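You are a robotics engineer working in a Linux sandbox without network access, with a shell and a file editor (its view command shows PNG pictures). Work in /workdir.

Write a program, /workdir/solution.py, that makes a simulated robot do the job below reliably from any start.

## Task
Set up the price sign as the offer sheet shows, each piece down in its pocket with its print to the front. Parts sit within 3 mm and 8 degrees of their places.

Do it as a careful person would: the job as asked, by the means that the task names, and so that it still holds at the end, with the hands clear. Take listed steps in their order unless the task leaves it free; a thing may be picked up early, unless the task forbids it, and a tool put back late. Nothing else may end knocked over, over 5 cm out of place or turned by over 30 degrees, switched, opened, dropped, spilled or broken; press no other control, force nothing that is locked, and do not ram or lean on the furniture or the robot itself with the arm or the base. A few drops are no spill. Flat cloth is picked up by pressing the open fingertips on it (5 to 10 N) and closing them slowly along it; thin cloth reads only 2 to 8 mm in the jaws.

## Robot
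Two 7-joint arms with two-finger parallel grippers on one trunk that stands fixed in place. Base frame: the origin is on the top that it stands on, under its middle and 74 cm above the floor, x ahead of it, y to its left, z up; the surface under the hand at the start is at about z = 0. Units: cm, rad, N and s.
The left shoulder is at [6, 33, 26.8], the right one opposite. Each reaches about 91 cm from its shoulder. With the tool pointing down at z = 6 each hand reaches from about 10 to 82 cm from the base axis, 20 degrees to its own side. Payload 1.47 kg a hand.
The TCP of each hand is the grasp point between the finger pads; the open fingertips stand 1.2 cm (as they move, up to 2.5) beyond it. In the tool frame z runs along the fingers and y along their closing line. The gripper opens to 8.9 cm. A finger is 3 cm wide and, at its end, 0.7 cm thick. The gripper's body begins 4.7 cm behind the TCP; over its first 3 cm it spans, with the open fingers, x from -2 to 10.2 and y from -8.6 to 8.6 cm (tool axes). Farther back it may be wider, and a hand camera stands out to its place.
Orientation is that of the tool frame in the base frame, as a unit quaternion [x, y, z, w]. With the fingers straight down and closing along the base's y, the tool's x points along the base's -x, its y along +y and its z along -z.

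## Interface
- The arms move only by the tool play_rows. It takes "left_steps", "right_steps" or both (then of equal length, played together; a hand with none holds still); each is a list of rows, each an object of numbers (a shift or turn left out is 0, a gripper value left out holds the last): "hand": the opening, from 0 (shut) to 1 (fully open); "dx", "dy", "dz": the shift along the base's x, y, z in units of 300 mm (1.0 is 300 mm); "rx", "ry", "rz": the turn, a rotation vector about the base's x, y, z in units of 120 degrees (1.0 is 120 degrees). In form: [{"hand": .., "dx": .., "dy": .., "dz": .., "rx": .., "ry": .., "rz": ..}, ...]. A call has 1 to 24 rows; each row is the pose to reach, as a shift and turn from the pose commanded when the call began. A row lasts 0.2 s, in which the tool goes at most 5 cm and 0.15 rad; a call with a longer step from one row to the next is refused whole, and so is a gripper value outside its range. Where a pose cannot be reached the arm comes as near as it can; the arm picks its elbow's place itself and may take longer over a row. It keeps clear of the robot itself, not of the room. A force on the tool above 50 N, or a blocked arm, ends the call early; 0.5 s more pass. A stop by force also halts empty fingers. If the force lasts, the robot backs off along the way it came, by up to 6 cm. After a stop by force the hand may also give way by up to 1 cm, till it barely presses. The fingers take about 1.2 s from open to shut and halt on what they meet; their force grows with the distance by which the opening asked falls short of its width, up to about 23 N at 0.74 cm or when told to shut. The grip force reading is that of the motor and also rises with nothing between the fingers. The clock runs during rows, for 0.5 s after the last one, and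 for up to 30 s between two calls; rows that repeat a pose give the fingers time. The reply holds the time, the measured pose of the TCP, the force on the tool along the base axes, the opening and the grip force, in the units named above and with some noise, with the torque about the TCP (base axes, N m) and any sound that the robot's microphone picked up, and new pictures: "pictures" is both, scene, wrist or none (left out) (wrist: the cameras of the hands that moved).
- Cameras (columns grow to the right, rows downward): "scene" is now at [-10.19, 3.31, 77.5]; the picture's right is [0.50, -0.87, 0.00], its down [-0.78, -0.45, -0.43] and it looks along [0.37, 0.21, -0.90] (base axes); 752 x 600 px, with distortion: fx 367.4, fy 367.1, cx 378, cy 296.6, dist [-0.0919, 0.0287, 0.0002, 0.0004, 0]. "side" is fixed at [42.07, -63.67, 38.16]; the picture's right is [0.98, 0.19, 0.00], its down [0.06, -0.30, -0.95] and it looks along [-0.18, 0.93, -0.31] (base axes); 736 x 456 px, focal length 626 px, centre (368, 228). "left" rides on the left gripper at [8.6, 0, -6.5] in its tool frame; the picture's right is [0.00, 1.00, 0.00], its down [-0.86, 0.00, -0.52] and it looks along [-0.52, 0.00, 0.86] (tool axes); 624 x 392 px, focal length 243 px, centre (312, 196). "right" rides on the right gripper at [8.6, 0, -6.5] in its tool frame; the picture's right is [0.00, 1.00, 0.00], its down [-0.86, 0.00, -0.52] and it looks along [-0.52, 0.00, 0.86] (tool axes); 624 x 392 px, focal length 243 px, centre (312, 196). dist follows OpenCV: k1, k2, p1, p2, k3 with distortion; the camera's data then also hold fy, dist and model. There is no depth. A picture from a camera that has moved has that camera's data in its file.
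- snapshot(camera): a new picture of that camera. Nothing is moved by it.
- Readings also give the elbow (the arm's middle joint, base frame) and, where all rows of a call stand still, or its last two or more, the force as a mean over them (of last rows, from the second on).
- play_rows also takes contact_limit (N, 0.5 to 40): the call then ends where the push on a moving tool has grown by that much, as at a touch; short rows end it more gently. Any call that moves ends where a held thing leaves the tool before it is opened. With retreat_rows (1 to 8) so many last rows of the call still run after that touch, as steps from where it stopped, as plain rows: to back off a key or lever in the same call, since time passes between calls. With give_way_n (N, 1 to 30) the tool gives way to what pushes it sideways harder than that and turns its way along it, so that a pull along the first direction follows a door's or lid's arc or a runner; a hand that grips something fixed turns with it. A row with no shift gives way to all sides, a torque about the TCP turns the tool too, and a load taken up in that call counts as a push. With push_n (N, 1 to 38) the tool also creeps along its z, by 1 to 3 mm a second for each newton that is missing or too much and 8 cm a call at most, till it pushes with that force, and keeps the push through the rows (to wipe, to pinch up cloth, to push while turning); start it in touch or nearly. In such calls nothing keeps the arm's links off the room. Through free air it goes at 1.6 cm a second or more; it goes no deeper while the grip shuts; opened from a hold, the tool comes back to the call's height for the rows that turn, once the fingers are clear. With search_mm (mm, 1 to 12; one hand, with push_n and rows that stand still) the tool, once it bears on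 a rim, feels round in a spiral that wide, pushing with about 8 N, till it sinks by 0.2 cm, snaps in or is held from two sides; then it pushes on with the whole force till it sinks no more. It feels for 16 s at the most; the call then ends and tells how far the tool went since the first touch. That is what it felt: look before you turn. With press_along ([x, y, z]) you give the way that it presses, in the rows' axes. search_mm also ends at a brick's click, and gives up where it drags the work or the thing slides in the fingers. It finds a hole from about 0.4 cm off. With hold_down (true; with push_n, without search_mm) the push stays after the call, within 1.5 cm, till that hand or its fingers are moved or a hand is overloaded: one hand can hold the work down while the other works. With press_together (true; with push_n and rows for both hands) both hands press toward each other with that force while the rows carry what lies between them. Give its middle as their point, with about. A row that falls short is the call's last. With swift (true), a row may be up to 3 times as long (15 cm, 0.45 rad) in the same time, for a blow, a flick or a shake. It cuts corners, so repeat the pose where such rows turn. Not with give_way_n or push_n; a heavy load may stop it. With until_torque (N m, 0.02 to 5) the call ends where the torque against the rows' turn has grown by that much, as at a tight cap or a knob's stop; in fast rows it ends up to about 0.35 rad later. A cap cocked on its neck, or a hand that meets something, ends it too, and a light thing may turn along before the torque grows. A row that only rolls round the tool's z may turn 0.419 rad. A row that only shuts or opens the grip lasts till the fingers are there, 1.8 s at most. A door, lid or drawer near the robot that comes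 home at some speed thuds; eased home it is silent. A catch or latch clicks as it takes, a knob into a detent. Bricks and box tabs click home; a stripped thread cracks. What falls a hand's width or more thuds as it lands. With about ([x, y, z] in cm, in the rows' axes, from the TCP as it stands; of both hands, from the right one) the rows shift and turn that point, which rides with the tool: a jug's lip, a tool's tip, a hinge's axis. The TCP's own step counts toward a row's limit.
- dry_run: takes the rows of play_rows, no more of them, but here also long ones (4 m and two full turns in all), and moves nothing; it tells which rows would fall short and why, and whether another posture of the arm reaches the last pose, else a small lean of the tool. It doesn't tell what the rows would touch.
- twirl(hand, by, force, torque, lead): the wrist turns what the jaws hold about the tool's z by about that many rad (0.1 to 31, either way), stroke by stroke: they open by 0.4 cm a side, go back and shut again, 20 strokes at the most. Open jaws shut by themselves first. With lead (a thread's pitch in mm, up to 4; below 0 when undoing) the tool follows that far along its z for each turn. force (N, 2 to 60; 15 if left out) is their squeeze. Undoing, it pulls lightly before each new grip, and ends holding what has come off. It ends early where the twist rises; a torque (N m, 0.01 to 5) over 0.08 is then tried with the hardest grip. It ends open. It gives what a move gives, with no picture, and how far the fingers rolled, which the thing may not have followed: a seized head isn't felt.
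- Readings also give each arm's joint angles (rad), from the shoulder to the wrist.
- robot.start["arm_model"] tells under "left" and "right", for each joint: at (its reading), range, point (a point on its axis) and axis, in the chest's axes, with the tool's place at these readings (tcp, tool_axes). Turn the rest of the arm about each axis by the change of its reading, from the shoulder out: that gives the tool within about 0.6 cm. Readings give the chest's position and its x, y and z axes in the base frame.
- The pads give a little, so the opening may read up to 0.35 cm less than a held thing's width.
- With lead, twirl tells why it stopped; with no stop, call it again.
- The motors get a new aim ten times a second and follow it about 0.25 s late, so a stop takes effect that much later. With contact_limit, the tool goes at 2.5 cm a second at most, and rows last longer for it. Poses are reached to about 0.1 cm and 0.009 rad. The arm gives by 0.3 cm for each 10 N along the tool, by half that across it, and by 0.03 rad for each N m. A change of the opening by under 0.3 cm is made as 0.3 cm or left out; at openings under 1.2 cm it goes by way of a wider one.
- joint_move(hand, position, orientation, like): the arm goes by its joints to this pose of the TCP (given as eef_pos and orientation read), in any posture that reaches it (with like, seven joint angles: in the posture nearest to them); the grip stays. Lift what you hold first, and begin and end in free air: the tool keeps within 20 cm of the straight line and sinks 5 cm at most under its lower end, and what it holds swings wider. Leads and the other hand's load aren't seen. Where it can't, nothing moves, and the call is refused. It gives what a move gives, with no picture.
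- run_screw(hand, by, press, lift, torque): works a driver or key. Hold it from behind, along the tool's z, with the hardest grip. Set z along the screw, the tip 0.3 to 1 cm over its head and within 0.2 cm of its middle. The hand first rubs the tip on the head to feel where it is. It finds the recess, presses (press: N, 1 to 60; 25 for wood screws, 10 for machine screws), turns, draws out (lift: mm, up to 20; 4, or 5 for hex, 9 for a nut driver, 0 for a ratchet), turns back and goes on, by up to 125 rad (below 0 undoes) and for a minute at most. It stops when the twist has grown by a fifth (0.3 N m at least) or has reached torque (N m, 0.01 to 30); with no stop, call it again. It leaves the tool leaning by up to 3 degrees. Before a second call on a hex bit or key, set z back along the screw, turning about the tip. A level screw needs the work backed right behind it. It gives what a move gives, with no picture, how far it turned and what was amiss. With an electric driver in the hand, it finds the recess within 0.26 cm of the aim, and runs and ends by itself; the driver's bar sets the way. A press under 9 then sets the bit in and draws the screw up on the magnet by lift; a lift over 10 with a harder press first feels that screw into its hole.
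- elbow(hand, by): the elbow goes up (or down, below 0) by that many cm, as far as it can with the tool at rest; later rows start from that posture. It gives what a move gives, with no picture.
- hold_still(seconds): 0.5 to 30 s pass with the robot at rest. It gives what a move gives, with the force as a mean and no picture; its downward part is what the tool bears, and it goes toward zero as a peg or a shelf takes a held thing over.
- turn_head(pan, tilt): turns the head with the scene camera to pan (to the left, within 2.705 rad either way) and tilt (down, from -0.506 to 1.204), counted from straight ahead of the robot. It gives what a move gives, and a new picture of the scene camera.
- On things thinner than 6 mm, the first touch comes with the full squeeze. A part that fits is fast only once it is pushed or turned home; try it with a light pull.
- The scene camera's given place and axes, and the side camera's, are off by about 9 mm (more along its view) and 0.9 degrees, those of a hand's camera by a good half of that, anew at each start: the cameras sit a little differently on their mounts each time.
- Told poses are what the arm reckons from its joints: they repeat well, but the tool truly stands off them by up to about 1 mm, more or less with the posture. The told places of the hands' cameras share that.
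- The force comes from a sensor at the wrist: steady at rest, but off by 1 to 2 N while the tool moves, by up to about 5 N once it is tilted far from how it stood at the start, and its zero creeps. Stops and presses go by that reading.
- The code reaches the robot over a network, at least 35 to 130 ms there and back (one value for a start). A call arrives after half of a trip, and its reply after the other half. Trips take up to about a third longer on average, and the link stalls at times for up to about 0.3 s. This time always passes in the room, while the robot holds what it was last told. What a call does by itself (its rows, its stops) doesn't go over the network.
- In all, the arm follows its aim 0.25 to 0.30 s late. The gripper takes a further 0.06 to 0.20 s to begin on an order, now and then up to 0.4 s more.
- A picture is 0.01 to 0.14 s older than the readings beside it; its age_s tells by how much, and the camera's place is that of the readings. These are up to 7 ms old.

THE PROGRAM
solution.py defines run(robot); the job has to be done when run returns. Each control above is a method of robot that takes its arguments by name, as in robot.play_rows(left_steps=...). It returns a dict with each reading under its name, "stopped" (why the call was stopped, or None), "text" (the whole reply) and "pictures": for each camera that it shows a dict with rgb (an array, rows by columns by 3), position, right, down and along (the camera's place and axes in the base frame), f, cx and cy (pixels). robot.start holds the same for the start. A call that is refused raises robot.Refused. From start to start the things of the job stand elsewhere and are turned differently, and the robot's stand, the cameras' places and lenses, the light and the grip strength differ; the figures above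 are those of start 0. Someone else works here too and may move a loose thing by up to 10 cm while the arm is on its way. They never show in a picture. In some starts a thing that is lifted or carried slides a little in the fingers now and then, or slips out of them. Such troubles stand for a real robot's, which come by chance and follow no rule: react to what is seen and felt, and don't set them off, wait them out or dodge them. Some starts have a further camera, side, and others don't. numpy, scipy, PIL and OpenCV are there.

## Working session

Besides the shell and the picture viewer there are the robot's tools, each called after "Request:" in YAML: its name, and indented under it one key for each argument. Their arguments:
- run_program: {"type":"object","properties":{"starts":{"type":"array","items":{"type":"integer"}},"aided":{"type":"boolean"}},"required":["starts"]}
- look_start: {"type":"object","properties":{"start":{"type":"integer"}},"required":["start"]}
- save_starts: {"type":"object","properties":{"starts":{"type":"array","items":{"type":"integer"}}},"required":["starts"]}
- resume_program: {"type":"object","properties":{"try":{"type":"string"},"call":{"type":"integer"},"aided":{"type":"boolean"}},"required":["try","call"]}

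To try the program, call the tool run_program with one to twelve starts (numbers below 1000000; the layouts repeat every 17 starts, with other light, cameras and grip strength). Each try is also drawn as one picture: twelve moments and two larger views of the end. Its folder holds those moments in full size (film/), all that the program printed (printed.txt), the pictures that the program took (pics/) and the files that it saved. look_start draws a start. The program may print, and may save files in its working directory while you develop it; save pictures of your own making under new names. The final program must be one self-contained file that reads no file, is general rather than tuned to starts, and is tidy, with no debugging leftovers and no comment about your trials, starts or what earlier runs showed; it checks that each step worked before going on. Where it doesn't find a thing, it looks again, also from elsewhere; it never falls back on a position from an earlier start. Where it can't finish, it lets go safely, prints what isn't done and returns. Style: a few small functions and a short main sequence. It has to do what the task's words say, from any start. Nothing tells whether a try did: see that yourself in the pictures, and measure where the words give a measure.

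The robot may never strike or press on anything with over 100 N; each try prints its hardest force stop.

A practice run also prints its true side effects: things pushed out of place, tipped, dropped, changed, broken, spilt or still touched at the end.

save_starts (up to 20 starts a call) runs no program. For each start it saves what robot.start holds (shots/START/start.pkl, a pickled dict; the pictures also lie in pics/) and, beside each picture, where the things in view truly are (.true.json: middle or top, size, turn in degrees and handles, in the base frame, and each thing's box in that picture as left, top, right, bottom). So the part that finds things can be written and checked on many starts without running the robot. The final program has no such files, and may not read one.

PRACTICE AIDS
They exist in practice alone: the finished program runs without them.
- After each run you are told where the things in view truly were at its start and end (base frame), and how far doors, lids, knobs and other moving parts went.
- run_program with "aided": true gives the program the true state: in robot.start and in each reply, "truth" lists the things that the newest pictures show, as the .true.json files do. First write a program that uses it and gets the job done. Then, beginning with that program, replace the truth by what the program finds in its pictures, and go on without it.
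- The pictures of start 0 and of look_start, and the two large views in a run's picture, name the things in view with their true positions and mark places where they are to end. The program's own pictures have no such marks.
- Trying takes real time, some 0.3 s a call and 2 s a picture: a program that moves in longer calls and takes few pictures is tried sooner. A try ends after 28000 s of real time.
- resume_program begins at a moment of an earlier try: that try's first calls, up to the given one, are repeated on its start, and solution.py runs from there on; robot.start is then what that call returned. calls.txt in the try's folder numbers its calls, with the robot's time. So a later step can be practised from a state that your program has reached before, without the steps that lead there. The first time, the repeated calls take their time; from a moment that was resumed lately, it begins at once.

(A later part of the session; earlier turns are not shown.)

```bash
cd /workdir && cat src/c_vision.py
```

```text
# ---------------------------------------------------------------- finding things

WHITE, COLOURED, DARK, BARE = range(4)
TABLE_TINT = np.array([-.155, 0, .155])  # the logarithm of the light blue top's colour against white
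LIKENESS = np.array([[1, 0, .3, 0], [0, 1, 0, 0], [.5, 0, 1, 0]])  # white may lie in shade, and dark may gleam
RESTING, LOOSE = np.diag([1, 1, 0, 0, 0, .3]), np.diag([1, 1, 1, .3, .3, .3])
NEAR = (.6, .4, .3, .3)  # how far from the expected outline each round of a fit looks for edges
MOUNT_ERROR = np.array([.4, .4, .4, .012, .012, .012])
CELL, GRID = .5, np.moveaxis(np.mgrid[-10:76:.5, -70:70:.5, .25:18:.5], 0, -1).astype(np.float32)
FLOOR = GRID[:, :, 0]
STANCES = [np.eye(3), turn(Y * np.pi / 2), turn(X * np.pi / 2)]  # upright, on end and flat


@dataclass(eq=False)
class Thing(Box):
    """A piece, or with a shape of several boxes the stand; freedom holds the ways that a fit may move it."""
    kind: int = WHITE
    freedom: np.ndarray = field(default_factory=lambda: RESTING)
    shape: list = None
    colour: np.ndarray = None
    glyph: np.ndarray = None

    def parts(self):
        return [self @ box for box in self.shape or [Box(size=self.size)]]


def ramp(values, low, high):
    return ((values - low) / (high - low)).clip(0, 1)


def parts_of(things):
    return [box for thing in things for box in thing.parts()]


class View:
    """A picture from a hand's camera; blinds are the boxes of the robot at that moment."""

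    def __init__(self, arm, picture, blinds):
        self.arm, self.blinds = arm, blinds
        self.told = Box(picture["position"], turn(rotvec(np.c_[picture["right"], picture["down"], picture["along"]])))
        self.f, self.centre = picture["f"], np.array([picture["cx"], picture["cy"]]) - .5
        self.rgb = cv2.GaussianBlur(picture["rgb"].astype(np.float32), (0, 0), .7)

    def kinds(self):
        """For each pixel, how far it counts as white, coloured, dark or bare table."""
        tint, brightness = self.tint(cv2.GaussianBlur(self.rgb, (0, 0), .7))
        solid = ramp(length(tint - TABLE_TINT), .06, .13)
        coloured = ramp(length(tint), .24, .34) * solid
        dark = ramp(-brightness, .6, .9) * (1 - coloured)
        light = 1 - coloured - dark
        return np.float32(np.dstack([light * solid, coloured, dark, light * (1 - solid)]))

    def tint(self, rgb):
        """The logarithms of the colour against white and of the brightness against the table."""
        ratio = np.log((rgb + 4) / (self.arm.table_colour + 4))
        return ratio - ratio.mean(-1, keepdims=True) + TABLE_TINT, ratio.mean(-1)

    @property
    def camera(self):
        return self.told @ Box(self.arm.mount[:3], turn(self.arm.mount[3:]))

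    def project(self, points):
        seen = self.camera.into(points)
        return seen[..., :2] / seen[..., 2:].clip(.01) * self.f + self.centre

    def sees(self, points, boxes):
        inside = (abs(self.project(points) - self.centre) < self.centre - 5).all(-1)
        inside[inside] = ~hidden(self.camera.p, points[inside], self.blinds + boxes)
        return inside

    def over_table(self, boxes):
        """The pixels that lie within the table's outline and show neither the robot nor the boxes."""
        bare = cv2.morphologyEx(np.uint8(self.kinds[..., BARE] > .5), cv2.MORPH_OPEN, np.ones((9, 9)))
        _, labels, stats, _ = cv2.connectedComponentsWithStats(bare)
        mask, table = np.zeros(bare.shape, np.uint8), np.uint8(bare & (stats[labels, cv2.CC_STAT_AREA] > 3000))
        if table.any():
            cv2.fillConvexPoly(mask, cv2.convexHull(cv2.findNonZero(table)), 1)
        for box in self.blinds + boxes:
            points = box.grown(.3).surface(3)
            points = points[self.camera.into(points)[:, 2] > 1]
            if len(points) > 2:
                cv2.fillConvexPoly(mask, cv2.convexHull(np.int32(self.project(points))), 0)
        return mask

    def outline(self, thing, boxes, reach):
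        """Look for the thing's outline within reach of where it should be.

        Gives its visible points, the pixels that each moves per cm, how many pixels farther out the edge is found,
        and how sure that edge is.
        """
        camera = self.camera
        points, normals = map(np.vstack, zip(*[silhouette(box, camera.p) for box in thing.parts()]))
        visible, beyond = self.sees(points + normals * .15, boxes), 3 * (points + normals * .15) - 2 * camera.p
        if thing.shape:
            visible &= ~hidden(camera.p, beyond, thing.parts())
        points, normals, backed = points[visible], normals[visible], hidden(camera.p, beyond[visible], boxes)
        if not len(points):
            return points, normals, np.zeros(0), np.zeros(0)
        outward = (normals @ camera.R)[:, :2]
        gain = normals * (self.f / camera.into(points)[:, 2] / length(outward))[:, None]
        span = np.ceil(reach * np.median(length(gain))) + 3
        steps = np.arange(-span, span + .1, .5)
        line = self.project(points)[:, None] + steps[:, None] * (outward / length(outward)[:, None])[:, None]
        rgb, kinds = sample(self.rgb, line), sample(self.kinds, line)
        contrast = length(rgb - np.roll(rgb, 1, 1) + np.roll(rgb, -1, 1) - rgb)
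        evidence = np.cumsum(kinds[..., thing.kind] - kinds[..., BARE], 1) / 2
        strength = contrast * np.exp(np.where(backed[:, None], -(2 * steps / span) ** 2,
                                              2 * (evidence - evidence.max(1, keepdims=True) + 2).clip(None, 0)))
        each, best = np.arange(len(points)), strength[:, 4:-4].argmax(1) + 4
        before, peak, after = (contrast[each, best + k] for k in (-1, 0, 1))
        offset = steps[best] + ((after - before) / (2 * peak - before - after).clip(1e-3) / 4).clip(-.5, .5)
        sure = ramp(strength[each, best], 3, 7) * (kinds[each, best - 4] @ LIKENESS[thing.kind]) * (peak >= np.maximum(before, after) * .95)
        return points, gain, offset, sure


def sample(image, pixels):
    if not len(pixels):
        return np.zeros(pixels.shape[:-1] + image.shape[2:])
    rows = np.float32(pixels).reshape(len(pixels), -1, 2)
    return cv2.remap(image, rows, None, cv2.INTER_LINEAR).reshape(pixels.shape[:-1] + image.shape[2:])


@functools.cache
def edge_points(size):
    """Points along a box's edges, each with its edge's direction and the signs of the two faces that meet there."""
    counts = [max(3, int(length((b - a) * size) / .6)) for a, b in EDGES]
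    points = np.vstack([np.linspace(a, b, 2 * n + 1)[1::2] for (a, b), n in zip(EDGES, counts)]) * size
    return points, np.repeat(EDGES[:, 1] - EDGES[:, 0], counts, 0), np.repeat(EDGES.sum(1), counts, 0)


def silhouette(box, eye):
    """Points on the box's outline as seen from the eye, without edges seen end on, and the directions that lead out of it."""
    points, along, faces = edge_points(tuple(box.size))
    eye = box.into(eye)
    normals = np.cross(points - eye, along)
    rim = ((faces * eye > box.size / 2).sum(1) == 1) & (length(normals) > .3 * length(points - eye))
    normals = normals[rim] * (np.sign((normals * points).sum(1)) / length(normals))[rim, None]
    return box.out(points[rim]), normals @ box.R.T


def fit(things, views, boxes, reaches=NEAR, arms=()):
    """Move the things, and the cameras of the arms on their mounts, until the outlines agree with the views."""
    for reach in reaches:
        rows, offsets, weights = [], [], []
        for index, thing in enumerate(things):
            others = boxes + parts_of(other for other in things if other is not thing)
            for view in views:
                points, gain, offset, sure = view.outline(thing, others, reach)
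                row, camera = np.zeros((len(points), len(things) + len(arms), 6)), view.camera
                row[:, index] = np.c_[gain, np.cross(points - thing.p, gain)] @ thing.freedom
                if view.arm in arms:
                    pull = gain @ camera.R
                    row[:, len(things) + arms.index(view.arm)] = -np.c_[pull, np.cross(camera.into(points), pull)] * MOUNT_ERROR
                rows.append(row)
                offsets.append(offset)
                weights.append(sure)
        J, offsets, weights = np.vstack(rows), np.concatenate(offsets), np.concatenate(weights)
        J = J.reshape(len(J), 6 * (len(things) + len(arms)))
        drift, step = np.concatenate([np.zeros(6 * len(things))] + [arm.mount / MOUNT_ERROR for arm in arms]), 0 * J.sum(0)
        for tolerance in (4, 2, 1, .7):
            weighted = J.T * (weights / (1 + ((offsets - J @ step) / tolerance) ** 2) ** 2)
            step = np.linalg.solve(weighted @ J + 3 * np.eye(len(step)), weighted @ offsets - 3 * drift)
        steps = step.reshape(-1, 6)
        for thing, step in zip(things, steps):
            move = thing.freedom @ step
            thing.p, thing.R = thing.p + move[:3], turn(move[3:]) @ thing.R
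        for arm, step in zip(arms, steps[len(things):]):
            arm.mount = arm.mount + step * MOUNT_ERROR


def support(thing, views, boxes):
    """The share of the thing's visible outline that the views bear out, and the number of its visible points."""
    _, gain, offset, sure = map(np.concatenate, zip(*[view.outline(thing, boxes, .3) for view in views]))
    agrees = ramp(sure, .1, .5) * ramp(-abs(offset) / (.6 + .12 * length(gain)), -1.5, -.75)
    return agrees.sum() / max(len(agrees), 1), len(agrees)


def is_gone(piece, view, boxes):
    """Whether the view shows bare table where the piece should be."""
    points = piece.grown(-.4).surface(.7)
    points = points[view.sees(points, boxes) & (length(points - view.camera.p) < 32)]
    return sample(view.kinds[..., BARE], view.project(points)).sum() > .6 * (len(points) + 10)


def table_colour(views):
    """The commonest colour that the views show over the middle of the table."""
    points = GRID[50:124:2, 60:220:2, 0].reshape(-1, 3)
    rgb = np.vstack([sample(view.rgb, view.project(points[view.sees(points, [])])) for view in views])
    tint = np.log((rgb + 4) / (rgb + 4).mean(1, keepdims=True))
    return np.median(rgb[length(tint - np.median(tint, 0)) < .08], 0)


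def tally(views, points, boxes):
    """For each point of the grid, how many views show it as white, coloured, dark or bare table."""
    return sum(sample(view.kinds * view.over_table(boxes)[..., None], view.project(points)) for view in views)


def find_table(views):
    """The table's top as a flat box, as far as the grid reaches."""
    low, high = np.percentile(FLOOR[tally(views, FLOOR, [])[..., BARE] > 1.5], (1, 99), 0)
    return Box((low + high) / 2, size=high - low)


def clusters(counts, kind):
    """The connected groups of cells that the views agree on as being of that kind, the largest first."""
    labels, _ = ndimage.label((counts[..., kind] > 1.9) & (counts[..., BARE] < .2 * counts[..., kind]))
    groups = [GRID[where] for where in ndimage.value_indices(labels, ignore_value=0).values()]
    return sorted((group for group in groups if len(group) > 20), key=len, reverse=True)


def settle(piece, seeds, counts, random):
    """The piece at the pose near the seeds that has the most of its kind just inside and the least just outside."""
    spacing, radius = length(piece.size) / 12 + .5, length(piece.size) / 2
    inner, outer = (Box(size=piece.size).grown(by).surface(spacing) for by in (-.25, .6))
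    volume, free = counts[..., piece.kind] - counts[..., BARE], piece.freedom.diagonal() > 0
    places = np.where(free[:3], random.choice(seeds, 600), piece.p)
    spins = Rotation.from_rotvec(random.uniform(-np.pi, np.pi, (600, 3)) * free[3:]).as_matrix() @ piece.R
    for spread in (1.2, .9, .6, .4, .3, .2, .1):
        inside, outside = (ndimage.map_coordinates(
            volume, ((points @ spins.transpose(0, 2, 1) + places[:, None] - GRID[0, 0, 0]) / CELL).T, order=1,
            mode="nearest").mean(0) for points in (inner, outer))
        best = np.repeat(np.argsort(outside - inside)[:25], 8)
        noise = random.normal(0, spread, (len(best), 6)) * free * (np.arange(len(best)) % 8 > 0)[:, None]
        places, spins = places[best] + noise[:, :3], Rotation.from_rotvec(noise[:, 3:] / radius).as_matrix() @ spins[best]
    return replace(piece, p=places[0], R=spins[0])


def best_fit(guesses, views, boxes, reaches=NEAR):
    """Fit each guess to the views; gives the one that they bear out best and the share of it that they do."""
    results = []
    for guess in guesses:
        fit([guess], views, boxes, reaches)
        share, count = support(guess, views, boxes)
        results.append(((share - .5) * count, guess, share * min(1, count / 50)))
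    return max(results, key=lambda result: result[0])[1:]


def stand_guesses(views, boxes):
    """The stand with its front along each side of the darkest large patch on the table."""
    counts = tally(views, FLOOR, boxes)
    solid = np.uint8((counts.sum(-1) > 1.9) & (counts[..., BARE] < .9))
    labels, _ = ndimage.label(cv2.morphologyEx(solid, cv2.MORPH_OPEN, cv2.getStructuringElement(cv2.MORPH_ELLIPSE, (15, 15))))
    darkest = np.bincount(labels.ravel(), (counts[..., DARK] * (labels > 0)).ravel()).argmax()
    corners = np.c_[cv2.boxPoints(cv2.minAreaRect(FLOOR[labels == darkest][:, :2].copy())), np.zeros(4)]
    for front in (corners + np.roll(corners, 1, 0)) / 2:
        back = corners.mean(0) - front
        R = turn(Z * np.arctan2(-back[0], back[1]))
        yield Thing(front + R @ Y * 6.5, R, (25, 13.2, 11), DARK, shape=TIERS + RIMS)


def find_stand(last, views, boxes, arms):
    """The stand, where it last was or elsewhere; its first fit also tells how the cameras sit on their mounts."""
    guesses = [*stand_guesses(views, boxes), *([replace(last)] if last else [])]
    stand = best_fit(guesses, views, boxes, (1.2, .8, .5, .3))[0]
    fit([stand], views, boxes, (1.2, 1, .8, .6, .4, .3), () if last else arms)
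    if support(stand, views, boxes)[0] < .35:
        for arm in () if last else arms:
            arm.mount = np.zeros(6)
        raise Trouble("the stand is not to be seen")
    return stand


def guess_piece(kind, seeds, counts, views, boxes, random):
    """The piece that best explains the seeds: at rest on the table or, failing that, in any pose."""
    sizes = [np.array([long, THICK, HIGH]) for long in ((DIGIT,) if kind == WHITE else (PLATE, HEADER))]
    resting = [settle(Thing(Z * abs(R @ size) / 2, R, size, kind), seeds, counts, random) for size in sizes for R in STANCES]
    piece, share = best_fit(resting, views, boxes)
    if share < .7:
        loose = [settle(Thing(size=size, kind=kind, freedom=LOOSE), seeds, counts, random) for size in sizes * 4]
        other, other_share = best_fit(loose, views, boxes, (1.2, .9) + NEAR)
        if other_share > share + .12:
            return other, other_share
    return piece, share


def still_there(pieces, views, boxes):
    """Those of the pieces that the views show where they last were."""
    fitted = [replace(piece) for piece in pieces]
    if fitted:
        fit(fitted, views, boxes)
    return [new for new, old in zip(fitted, pieces) if np.all(np.less(new.off(old), (.6, .2)))
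            and support(new, views, boxes + [other for other in fitted if other is not new])[0] > .6]


def unexplained(views, stand, boxes):
    """The tally over the grid without what the boxes account for; where the stand shows through, there is no piece either."""
    counts, near = tally(views, GRID, boxes), ndimage.find_objects(np.uint8(stand.distance(FLOOR) < 5))[0]
    for view in views:
        dark = sample(view.kinds[..., DARK], view.project(GRID[near]))
        counts[near][..., BARE] += dark * view.sees(GRID[near], boxes + stand.parts()) / 2
    counts[near][np.min([(stand @ tier).distance(GRID[near]) for tier in TIERS], 0) < 0] = np.eye(4)[BARE]
    return counts


def find_pieces(known, views, stand, boxes, random):
    """The known pieces, those in the pockets and all others in the views; and the places that call for a closer look."""
    pieces, doubts, solid = list(known), [], boxes + [stand @ tier for tier in TIERS]
    for pocket in POCKETS:
        guess = stand @ Thing(pocket.p, pocket.R, pocket.size, WHITE if pocket.size[0] == DIGIT else COLOURED, LOOSE)
        if all(piece.distance(guess.p) > .3 for piece in pieces):
            piece, share = best_fit([guess], views, boxes + stand.parts() + pieces)
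            pieces += [piece] * bool(share > .65)
    for _ in range(6):
        counts, before, riddles = unexplained(views, stand, [box.grown(.5) for box in boxes] + pieces), len(pieces), []
        for kind in (COLOURED, WHITE):
            for seeds in clusters(counts, kind):
                piece, share = guess_piece(kind, seeds, counts, views, boxes + stand.parts() + pieces, random)
                if share > .45 and clearance(piece.grown(-.5).surface(), solid + pieces) > 0:
                    pieces.append(piece)
                    doubts += [piece.p] * bool(piece.freedom is LOOSE or share < .55)
                elif len(seeds) > 150 and seeds[:, 2].min() < 11:
                    riddles.append(seeds.mean(0))
        if len(pieces) == before:
            break
    return pieces, doubts + riddles
```

```bash
cd /workdir && cat src/d_reading.py src/e_planning.py src/f_cell.py
```

```text
# ---------------------------------------------------------------- reading the print

PANEL = SHEET[0] @ Box((0, 0, -.5), size=(35.6, .4, 20.6))  # the dark drawing of the sign on the sheet
SHARP = 4.0  # pixels per cm at which print can be read
UNLIKE = .36  # the mismatch from which on two pieces are not the same


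def sheet_guesses(view):
    """Where the sheet stands, going by the lower corners of each dark four-sided patch with cells in it."""
    contours, tree = cv2.findContours(np.uint8(view.kinds[..., DARK] > .4), cv2.RETR_CCOMP, cv2.CHAIN_APPROX_SIMPLE)
    areas, camera = np.array([cv2.contourArea(contour) for contour in contours]), view.camera
    foot = PANEL.out(Z * -PANEL.size[2] / 2)
    for index in np.flatnonzero(areas > 4000):
        corners = cv2.approxPolyDP(cv2.convexHull(contours[index]), .15 * areas[index] ** .5, True)[:, 0]
        if len(corners) == 4 and (areas[tree[0, :, 3] == index] > areas[index] / 60).sum() > 3:
            rays = np.c_[(corners - view.centre) / view.f, np.ones(4)] @ camera.R.T
            a, b = (camera.p + ray * (foot[2] - camera.p[2]) / ray[2] for ray in rays[np.argsort(rays[:, 2] / length(rays))[:2]])
            right = (b - a) * np.sign(np.cross(b - a, a - camera.p)[2])
            R = turn(Z * np.arctan2(right[1], right[0]))
            if abs(length(right) - PANEL.size[0]) < 5:
                yield Thing((a + b) / 2 - R @ foot, R, (42, 19.3, 26.5), shape=SHEET)


def find_sheet(last, views):
    guesses = [guess for view in views for guess in sheet_guesses(view)] + ([replace(last)] if last else [])
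    sheet, share = best_fit(guesses, views, [], (2.5, 1.5, 1, .6, .4)) if guesses else (None, 0)
    if share < .15:
        raise Trouble("the offer sheet is not to be seen")
    return sheet


def face_points(box, margin, step=.1):
    """A grid over the box's front, from its top left."""
    wide, high = box.size[[0, 2]] / 2 - margin
    x, z = np.meshgrid(np.arange(-wide, wide + step / 2, step), np.arange(high, -high - step / 2, -step))
    return box.out(np.dstack([x, np.full_like(x, -box.size[1] / 2 - .03), z]))


def sharpness(eye, f, box):
    """The pixels per cm that the box's front has, seen from the eye, where it is most foreshortened."""
    return -f * box.into(eye)[1] / length(eye - box.p) ** 2


def print_points(box, boxes):
    """Points over the middle of the box's front, without those behind a pocket's rim."""
    points = face_points(box, min(box.size[0] / 5, 1.2), .4).reshape(-1, 3)
    return points[(points[:, 2] > box.p[2] - .8) | (np.min([other.distance(points) for other in boxes], 0) > .5)]


def clear_views(box, views, boxes):
    """The views that show the middle of the box's front, each with its sharpness, the sharpest first."""
    points = print_points(box, boxes)
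    ranked = sorted(((sharpness(view.camera.p, view.f, box), view) for view in views), key=lambda pair: -pair[0])
    return [(sharp, view) for sharp, view in ranked if sharp > 2 and view.sees(points, boxes).mean() > .88]


def read_print(picture, covered=np.False_):
    """The print in a picture of a face: its contrast, its shape cut to its extent, and its rise over the middle."""
    grey, border = np.float32(picture.mean(-1)), ~ndimage.binary_erosion(np.ones(picture.shape[:2]), iterations=4)
    ground = np.median(grey[border & ~covered] if np.any(border & ~covered) else grey)
    grey[covered] = ground
    low, high = np.percentile(grey, (4, 96))
    ink = cv2.morphologyEx(grey * (1 if high - ground > ground - low else -1), cv2.MORPH_TOPHAT, np.ones((19, 19)))
    full = np.percentile(ink[3:-3, 3:-3], 97)
    labels, _ = ndimage.label(ink > full / 2)
    inked = (labels > 0) & ~np.isin(labels, np.r_[labels[0], labels[-1], labels[:, 0], labels[:, -1]])
    x, y, wide, high = cv2.boundingRect(np.uint8(inked & (np.bincount(labels.ravel())[labels] > 40)))
    if high < 20:
        return full / (ground + 10), None, 0
    glyph = ndimage.gaussian_filter(cv2.resize(ink[y:y + high, x:x + wide], (24, 24), interpolation=cv2.INTER_AREA), 1)
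    glyph -= glyph.mean()
    return full / (ground + 10), glyph / np.linalg.norm(glyph), (len(ink) - high) / 2 - y


def read_sheet(sheet, stand, views, boxes):
    """What belongs in each pocket: a piece at its place there, with the colour and the print that the sheet shows."""
    for _, view in clear_views(sheet @ PANEL, views, boxes):
        picture = sample(view.rgb, view.project(face_points(sheet @ PANEL, -1.5)))
        value = picture.max(-1)
        labels, _ = ndimage.label(value > np.percentile(value, (10, 90)) @ (.68, .32))
        cells = [(rows, columns) for rows, columns in ndimage.find_objects(labels)
                 if 45 < rows.stop - rows.start < 70 and columns.stop - columns.start > 40]
        cells.sort(key=lambda cell: (-round(cell[0].start / 65 - .3), cell[1].start))
        cells = [picture[cell][4:-4, 4:-4] for cell in cells]
        if len(cells) == len(POCKETS) and all(read_print(cell)[1] is not None for cell in cells):
            return [stand @ Thing(pocket.p, pocket.R, pocket.size, glyph=read_print(cell)[1],
                                  colour=view.tint(np.median(cell, (0, 1)))[0]) for pocket, cell in zip(POCKETS, cells)]
    raise Trouble("the offer sheet cannot be read")


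def read_face(face, views, boxes):
    """The sharpness of the best view of the face and what read_print makes of it; an unseen face may be printed."""
    for sharp, view in clear_views(face, views, boxes)[:1]:
        points = face_points(face, .25)
        covered = ndimage.binary_dilation(~view.sees(points, boxes), iterations=2)
        return sharp, *read_print(sample(view.rgb, view.project(points)), covered)
    return 0, .25, None, 0


def colour_of(piece, views, boxes):
    points = piece.grown(-.4).surface()
    return np.median(np.vstack([view.tint(sample(view.rgb, view.project(points[view.sees(points, boxes)])))[0] for view in views]), 0)


def mismatch(piece, wanted):
    """How unlike the piece is to the wanted one: near 0 if it is the same, 0.3 if unread print may make it so."""
    unread = piece.glyph is None or wanted.glyph is None
    shape = .3 if unread else (1 - (piece.glyph * wanted.glyph).sum()) * (DIGIT / piece.size[0]) ** .5
    hues = [thing.colour / max(length(thing.colour), .4) for thing in (piece, wanted)]
    return shape + 2 * max(0, length(hues[0] - hues[1]) - .35) + abs(piece.size[0] - wanted.size[0])


def match(wanted, pieces):
    """For each wanted piece, the one among the pieces that is like it, or None."""
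    costs = np.array([[mismatch(piece, other) + min(length(piece.p - other.p), 20) / 1000 for piece in pieces] for other in wanted])
    costs = costs.reshape(len(wanted), len(pieces)).clip(None, UNLIKE)
    pairs = {row: pieces[column] for row, column in zip(*linear_sum_assignment(costs)) if costs[row, column] < UNLIKE}
    return [pairs.get(row) for row in range(len(wanted))]


# ---------------------------------------------------------------- planning a move

ABOVE = 3.5  # a carried piece halts this far over its place


def upward(box):
    """The box's own axis that points up the most, with its sign."""
    return np.round(box.R[2] / abs(box.R[2]).max() * .5001)


def height(box):
    return abs(box.R[2]) @ box.size


@dataclass(eq=False)
class Grasp:
    """The tool's pose in a piece's axes: as the hand comes to it, and once the fingers have squared it up."""
    meet: Box
    hold: Box
    width: float
    opening: float
    style: tuple
    cost: float


def grasps_of(piece):
    """The ways to take the piece from above."""
    found = []
    for across in np.eye(3)[(piece.size < 5) & (abs(piece.R[2]) < .72)]:
        up = upward(Box(R=piece.R * (1 - across)))
        along = np.cross(across, up)
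        width, half, top = across @ piece.size, abs(along) @ piece.size / 2, abs(up) @ piece.size / 2
        offsets = {0, half / 2, -half / 2, half - 1.6, 1.6 - half} if half > 4 else {0}
        for flip, lean, roll in itertools.product((0, np.pi), np.radians(range(-60, 61, 15)), (0, .17, -.17, .35, -.35)):
            R = np.c_[along, across, up] @ tool_axes(flip, lean)
            lowest = .25 + 1.5 * abs(np.sin(lean)) - top
            for offset, level, play in itertools.product(offsets, {max(lowest, h) for h in (min(.2, top - 2.2), .2, top - 1.3, top - 4.5)}, (2, 1.2)):
                hold = Box(along * offset + up * level - R[:, 2] * fingertip(width), R)
                pivot = Box(up * (top + level) / 2)
                cost = 2 * lean ** 2 + 8 * abs(roll) + .1 * abs(offset) + .3 * abs(level - .2) + .3 * (width - play)
                if level < top + .2 and (width == THICK or not roll):
                    found.append(Grasp(pivot @ Box(R=turn(along * roll)) @ pivot.inverse() @ hold, hold, width,
                                       round(width + play, 1), (*across, flip, lean, roll), cost))
    return found


def hand_room(tool, grasp, opening, piece, boxes):
    """How far the open hand stays from the piece and the boxes on its way down to the pose, and the shut one from the boxes."""
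    opened, shut = (tool.out(hand_points(width)) for width in (opening, grasp.width))
    room = clearance(np.vstack([opened + Z * rise for rise in (0, 1.3, 3, 5, 8)]), boxes + [piece], 1)
    return room if room < 0 else min(room, clearance(np.vstack([shut, shut + Z * 1.5]), boxes, 1) + .1)


def over(tool, piece, by):
    """The tool's pose raised until its fingertips are that far above the piece."""
    return tool.shifted(Z * (piece.p[2] + height(piece) / 2 + by - tool.out(hand_points(THICK))[:, 2].min()))


def routes(start, goal, things):
    """Paths for a piece from the start to over the goal: the short, low ones that pass over few things first."""
    hover, aside, found = goal.shifted(Z * ABOVE), np.cross(Z, goal.p - start.p + 1e-3), []
    quaternion = Rotation.from_matrix(goal.R @ start.R.T).as_quat(canonical=True)
    short = 2 * np.arctan2(quaternion[2], quaternion[3])
    tilt = rotvec(turn(Z * -short) @ goal.R @ start.R.T)
    yaws = [yaw for yaw in short + np.array([0, 2, -2]) * np.pi if abs(yaw) < 5]
    for bulge in (0, 8, -8, 16, -16, 26, -26):
        middle = (start.p + goal.p) / 2 + aside / length(aside) * bulge
        track = np.vstack([np.linspace(start.p, middle, 8), np.linspace(middle, goal.p, 8)[1:]]) * (1, 1, 0)
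        crossed = np.mean(np.min([box.distance(track[1:-2] + Z) for box in things], 0) < 2 + start.size[0] / 4)
        for gap, yaw, early in itertools.product((3, 7, 12, 17), yaws, (.5, 0, 1)):
            first = max(gap + height(start) / 2, start.p[2] + 2.5)
            second = max(first, gap + height(goal) / 2)
            levels = np.interp(range(15), (0, 7, 14), (first, second, max(second, hover.p[2] + 2.5)))
            cost = length(np.diff(track, axis=0)).sum() / 40 + 3 * crossed + gap / 8 + abs(yaw) / 4 + abs(early - .5)
            found.append((cost, track + np.outer(levels, Z), np.interp(range(15), (0, 7, 14), (0, early, 1)), yaw))
    for _, track, shares, yaw in sorted(found, key=lambda route: route[0]):
        yield [Box(point, turn(Z * yaw * share) @ turn(tilt * share) @ start.R) for point, share in zip(track, shares)] + [hover]


def pulls(piece, boxes, things):
    """Paths on which the shut fingers press on the piece and pull it away from the things, the best first."""
    top, body, found = piece.out(upward(piece) * piece.size / 2), piece.grown(-.3).surface(), []
    for angle, far in itertools.product(np.radians(range(0, 360, 20)), (5, 9, 14)):
        way = turn(Z * angle) @ X * far
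        if clearance(np.vstack([body + way * share for share in (.2, .4, .6, .8, 1)]), things) > 0:
            tipping = abs(way @ piece.R[:, 1]) > .3 * far
            found.append((far / 4 + 3 * tipping + abs(top[0] + way[0] - 35) / 6 - clearance(body + way, things, 8), way))
    for (_, way), lean, heading in itertools.product(sorted(found, key=lambda pair: pair[0]), (0, .3, .6), np.radians(range(0, 360, 30))):
        R = tool_axes(heading, lean)
        hand = hand_points(0) @ R.T
        press = Box(top - hand[hand[:, 2] < hand[:, 2].min() + .1].mean(0), R)
        path = [press.shifted(Z * 10), press, press.shifted(way), press.shifted(way + Z * 10)]
        if all(clearance(pose.out(hand_points(0)), boxes) > .3 for pose in subdivide(path, 2, 1)):
            yield path


class Planner:
    """Finds ways to move one piece; boxes holds each arm's obstacles, things what stands on the table."""

    def __init__(self, piece, grasps, boxes, things):
        self.piece, self.grasps, self.boxes, self.things = piece, grasps, boxes, things
        self.pick_room, self.pick_postures = functools.cache(self.pick_room), functools.cache(self.pick_postures)

    def pick_room(self, arm, grasp):
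        pick = self.piece @ grasp.meet
        return hand_room(pick, grasp, grasp.opening, self.piece, self.boxes[arm]) if pick.R[2, 2] < -.45 else -1

    def pick_postures(self, arm, grasp):
        """Postures high over the piece from which the arm can come down to the grasp."""
        pick = self.piece @ grasp.meet
        path = [over(pick, self.piece, 8), pick]
        raised = (arm.solve(path[0], q) for q in arm.postures(pick, self.boxes[arm]))
        return list(itertools.islice((q for q in raised if q is not None and arm.can_follow(q, path, self.boxes[arm])), 2))

    def carry(self, arm, grasp, goal, bounds):
        """A posture and the tool's path from it to over the goal, or None."""
        pick, place, boxes = self.piece @ grasp.meet, goal @ grasp.hold, self.boxes[arm]
        postures = [q for q in self.pick_postures(arm, grasp) if arm.can_follow(q, [over(pick, self.piece, 8), pick], boxes, bounds)]
        if not postures or not any(q[3] < bounds[3] for q in arm.postures(place, boxes)):
            return None
        held = grasp.hold.inverse() @ Box(size=self.piece.size)
        load = np.vstack([hand_points(grasp.width), held.surface()])
        paths = ([pose @ grasp.hold for pose in route] for route in routes(pick @ held, goal, self.things))
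        free = (path for path in paths if all(clearance(pose.out(load), boxes) > 1 for pose in path[-2::-1]))
        for path in itertools.islice(free, 12):
            for q in postures:
                if arm.can_follow(q, [over(pick, self.piece, 8), pick, *path, place], boxes, bounds):
                    return q, path
        return None

    def plans(self, goal):
        """Arm, grasp, posture and path for each way to the goal: first the easy ones with room to spare."""
        for margin, dearest, bounds in ((.45, 1.3, EASY), (.3, 9, EASY), (.3, 9, UNWOUND), (.1, 9, UNWOUND)):
            tried = set()
            for grasp, arm in itertools.product(self.grasps, self.boxes):
                place = goal @ grasp.hold
                if (grasp.cost > dearest or place.R[2, 2] > -.48 or abs(place.R[2, 1]) > .1 or (arm, grasp.style) in tried
                        or length(arm.base - self.piece.p) > 85 or self.pick_room(arm, grasp) < margin
                        or hand_room(place, grasp, round(grasp.width + 1, 1), goal, self.boxes[arm]) < margin):
                    continue
                tried.add((arm, grasp.style))
                way = self.carry(arm, grasp, goal, bounds)
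                if way:
                    yield arm, grasp, *way


# ---------------------------------------------------------------- the work cell

# Where the left hand looks from: TCP, heading and lean in degrees. The right hand takes the mirror images.
SURVEY = [((47, 53, 33), -120, 0), ((46, 42, 33), -150, 20), ((50, 28, 38), 165, 5), ((33, 30, 33), 150, 10),
          ((37, 20, 33), 0, 35), ((15, 5, 33), 30, -5), ((12, 57, 33), -60, 10)]
UNSEEN = [TABLE.shifted(Z * 18), Box((90, 0, 0), size=(64, 300, 58))]  # kept clear of until the table is surveyed


def fences(table):
    """Boxes for what may stand behind the table and beside it."""
    beside = [Box(table.p + Y * side * (table.size[1] / 2 + 64), size=(300, 100, 56)) for side in (-1, 1)]
    return beside + [Box(table.p + X * (table.size[0] / 2 + 54), size=(100, 300, 300))]


class Cell:
    """Both arms and what is known of the things on the table."""

    def __init__(self, robot):
        self.arms = [Arm(robot, name) for name in ("left", "right")]
        self.random = np.random.default_rng(0)
        self.posts = POST + self.arms[0].column + self.arms[1].column
        self.table, self.sheet, self.stand, self.pieces, self.views = None, None, None, [], []
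        self.fences = UNSEEN
        self.homes, self.stopovers = [], []  # where the pieces stood at first, and where pieces have been set aside

    def other(self, arm):
        return self.arms[arm is self.arms[0]]

    def things(self, but=None):
        return parts_of(thing for thing in (self.sheet, self.stand, *self.pieces) if thing and thing is not but)

    def has_set_aside(self, piece):
        return any(length(piece.p - stopover.p) < 2 for stopover in self.stopovers)

    def obstacles(self, arm, but=None):
        """What the arm has to keep clear of while the other one is parked."""
        return [TABLE] + self.posts + self.things(but) + self.other(arm).boxes(PARKED, WIDE) + self.fences

    def park(self, arm):
        other = self.other(arm)
        if abs(arm.joints - PARKED).max() > .2 and not arm.travel(
                arm.forward(PARKED)[0], PARKED, self.obstacles(arm) + other.boxes(other.joints, other.opening)):
            raise Trouble(f"the {arm.name} arm finds no way to park")

    def go(self, arm, goal, postures=None):
        """Bring the arm's empty hand to the goal; tells whether it could."""
        boxes = self.obstacles(arm)
        if clearance(goal.out(hand_points(arm.opening)), boxes) < 1:
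            return False
        for q in itertools.islice(postures or arm.postures(goal, boxes), 2):
            self.park(self.other(arm))
            if arm.travel(goal, q, boxes):
                return True
        return False

    def look(self, arm):
        picture, other = arm.robot.snapshot(camera=arm.name)["pictures"][arm.name], self.other(arm)
        blinds = self.posts + other.boxes(other.joints, other.opening) + arm.boxes(arm.joints, WIDE)[:5]
        return View(arm, picture, blinds + [arm.pose @ box for box in fingers(arm.opening)])

    def look_round(self, jitter):
        """Take new pictures all round with both hands; with jitter, from somewhat different places."""
        self.views = []
        for arm in self.arms:
            arm.grip(WIDE)
            for place, heading, lean in SURVEY:
                shift, spin = self.random.uniform(-1, 1, 3) * (4, 4, 0), self.random.uniform(-20, 20)
                R = tool_axes(np.radians(heading * arm.side + spin * jitter), np.radians(lean))
                if self.go(arm, Box(np.array(place) * (1, arm.side, 1) + shift * jitter, R)):
                    self.views.append(self.look(arm))
            views = [view for view in self.views if view.arm is arm]
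            if len(views) < 3:
                raise Trouble(f"the {arm.name} hand cannot get a view of the table")
            arm.table_colour = table_colour(views)

    def look_at(self, face, boxes):
        """Take a picture of the face from the best place within reach that the boxes leave a view from, if there is one."""
        arms = sorted(self.arms, key=lambda arm: length(arm.base - face.p))
        points, places = print_points(face, boxes), []
        for heading, lean, distance in itertools.product(np.radians(range(0, 360, 15)), np.radians((40, 25, 10, -5)), (17, 22, 28)):
            R = tool_axes(heading, lean)
            eye = face.p - R @ CAMERA.R @ (0, -.22, .975) * distance
            sharp = sharpness(eye, self.views[0].f, face)
            goal = Box(eye - R @ CAMERA.p, R)
            if (sharp > SHARP + .3 and min(length(view.camera.p - eye) for view in self.views) > 4
                    and clearance(goal.out(hand_points(WIDE)), self.posts + boxes) > 2.5):
                places.append((min(sharp, 6) + distance / 40 + sharp / 20, eye, goal))
        for _, eye, goal in sorted(places, key=lambda place: -place[0]):
            for arm in arms if hidden(eye, points, self.posts + boxes).mean() < .05 else []:
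                if length(goal.p - arm.base) < 65 and self.go(arm, goal):
                    self.views.append(self.look(arm))
                    return

    def read(self, piece):
        """Read the piece's colour and print, and turn its axes so that the print is in front and the right way up."""
        boxes = self.things(piece)
        piece.colour, piece.glyph = colour_of(piece, self.views, boxes), None
        piece.R = piece.R @ turn(Y * np.pi * (piece.R[2, 2] < 0))
        faces = [replace(piece, R=piece.R @ turn(Z * angle)) for angle in (0, np.pi)]
        for face in sorted(faces, key=lambda face: -read_face(face, self.views, boxes)[1]):
            if read_face(face, self.views, boxes)[0] < SHARP:
                self.look_at(face, boxes)
            sharp, contrast, glyph, rise = read_face(face, self.views, boxes)
            if sharp > SHARP - 1 and contrast > .3 and glyph is not None:
                upright = rise + 1.5 * face.R[2, 2] > 0
                piece.R, piece.glyph = (face.R, glyph) if upright else (face.R @ turn(Y * np.pi), glyph[::-1, ::-1])
                return

    def find_all(self):
        """Find the pieces, keeping what is read of those that have not moved, and look closer where there is doubt."""
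        boxes, looked = self.sheet.parts() + self.posts, []
        known = still_there([piece for piece in self.pieces if piece.glyph is not None], self.views, boxes + self.stand.parts())
        while True:
            self.pieces, doubts = find_pieces(known, self.views, self.stand, boxes, self.random)
            doubts = [place for place in doubts if all(length(place - other) > 8 for other in looked)]
            if not doubts or len(looked) == 2:
                return
            looked.append(doubts[0])
            for angle in np.arange(5) * np.pi * .4:
                self.look_at(Box(doubts[0], turn(Z * angle) @ turn(X * -.8), (1, 3, 1)), parts_of([self.sheet, self.stand]))

    def survey(self, jitter):
        """Find everything anew and read the pieces that are not where they were; gives what the sheet wants in each pocket."""
        self.look_round(jitter)
        self.table, self.sheet = find_table(self.views), find_sheet(self.sheet, self.views)
        self.stand = find_stand(self.stand, self.views, self.sheet.parts(), self.arms)
        self.sheet, self.fences = find_sheet(self.sheet, self.views), fences(self.table)
        self.find_all()
        unread = [piece for piece in self.pieces if piece.glyph is None]
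        for _ in range(2):
            for piece in unread:
                self.read(piece)
            fit([self.stand, *self.pieces], self.views, self.sheet.parts(), NEAR[1:], self.arms)
        return read_sheet(self.sheet, self.stand, self.views, self.things(self.sheet))

    def confirm(self, view, thing):
        """Make sure that the view shows the thing where it should be, and no piece near it gone."""
        share, count = support(thing, [view], self.things(thing))
        if count > 8 and share < (.2 if thing is self.stand else .45):
            raise Trouble(f"{'the stand' if thing is self.stand else 'a piece'} is not where it should be")
        if any(is_gone(piece, view, self.things(piece)) for piece in self.pieces):
            raise Trouble("a piece has been moved")
```

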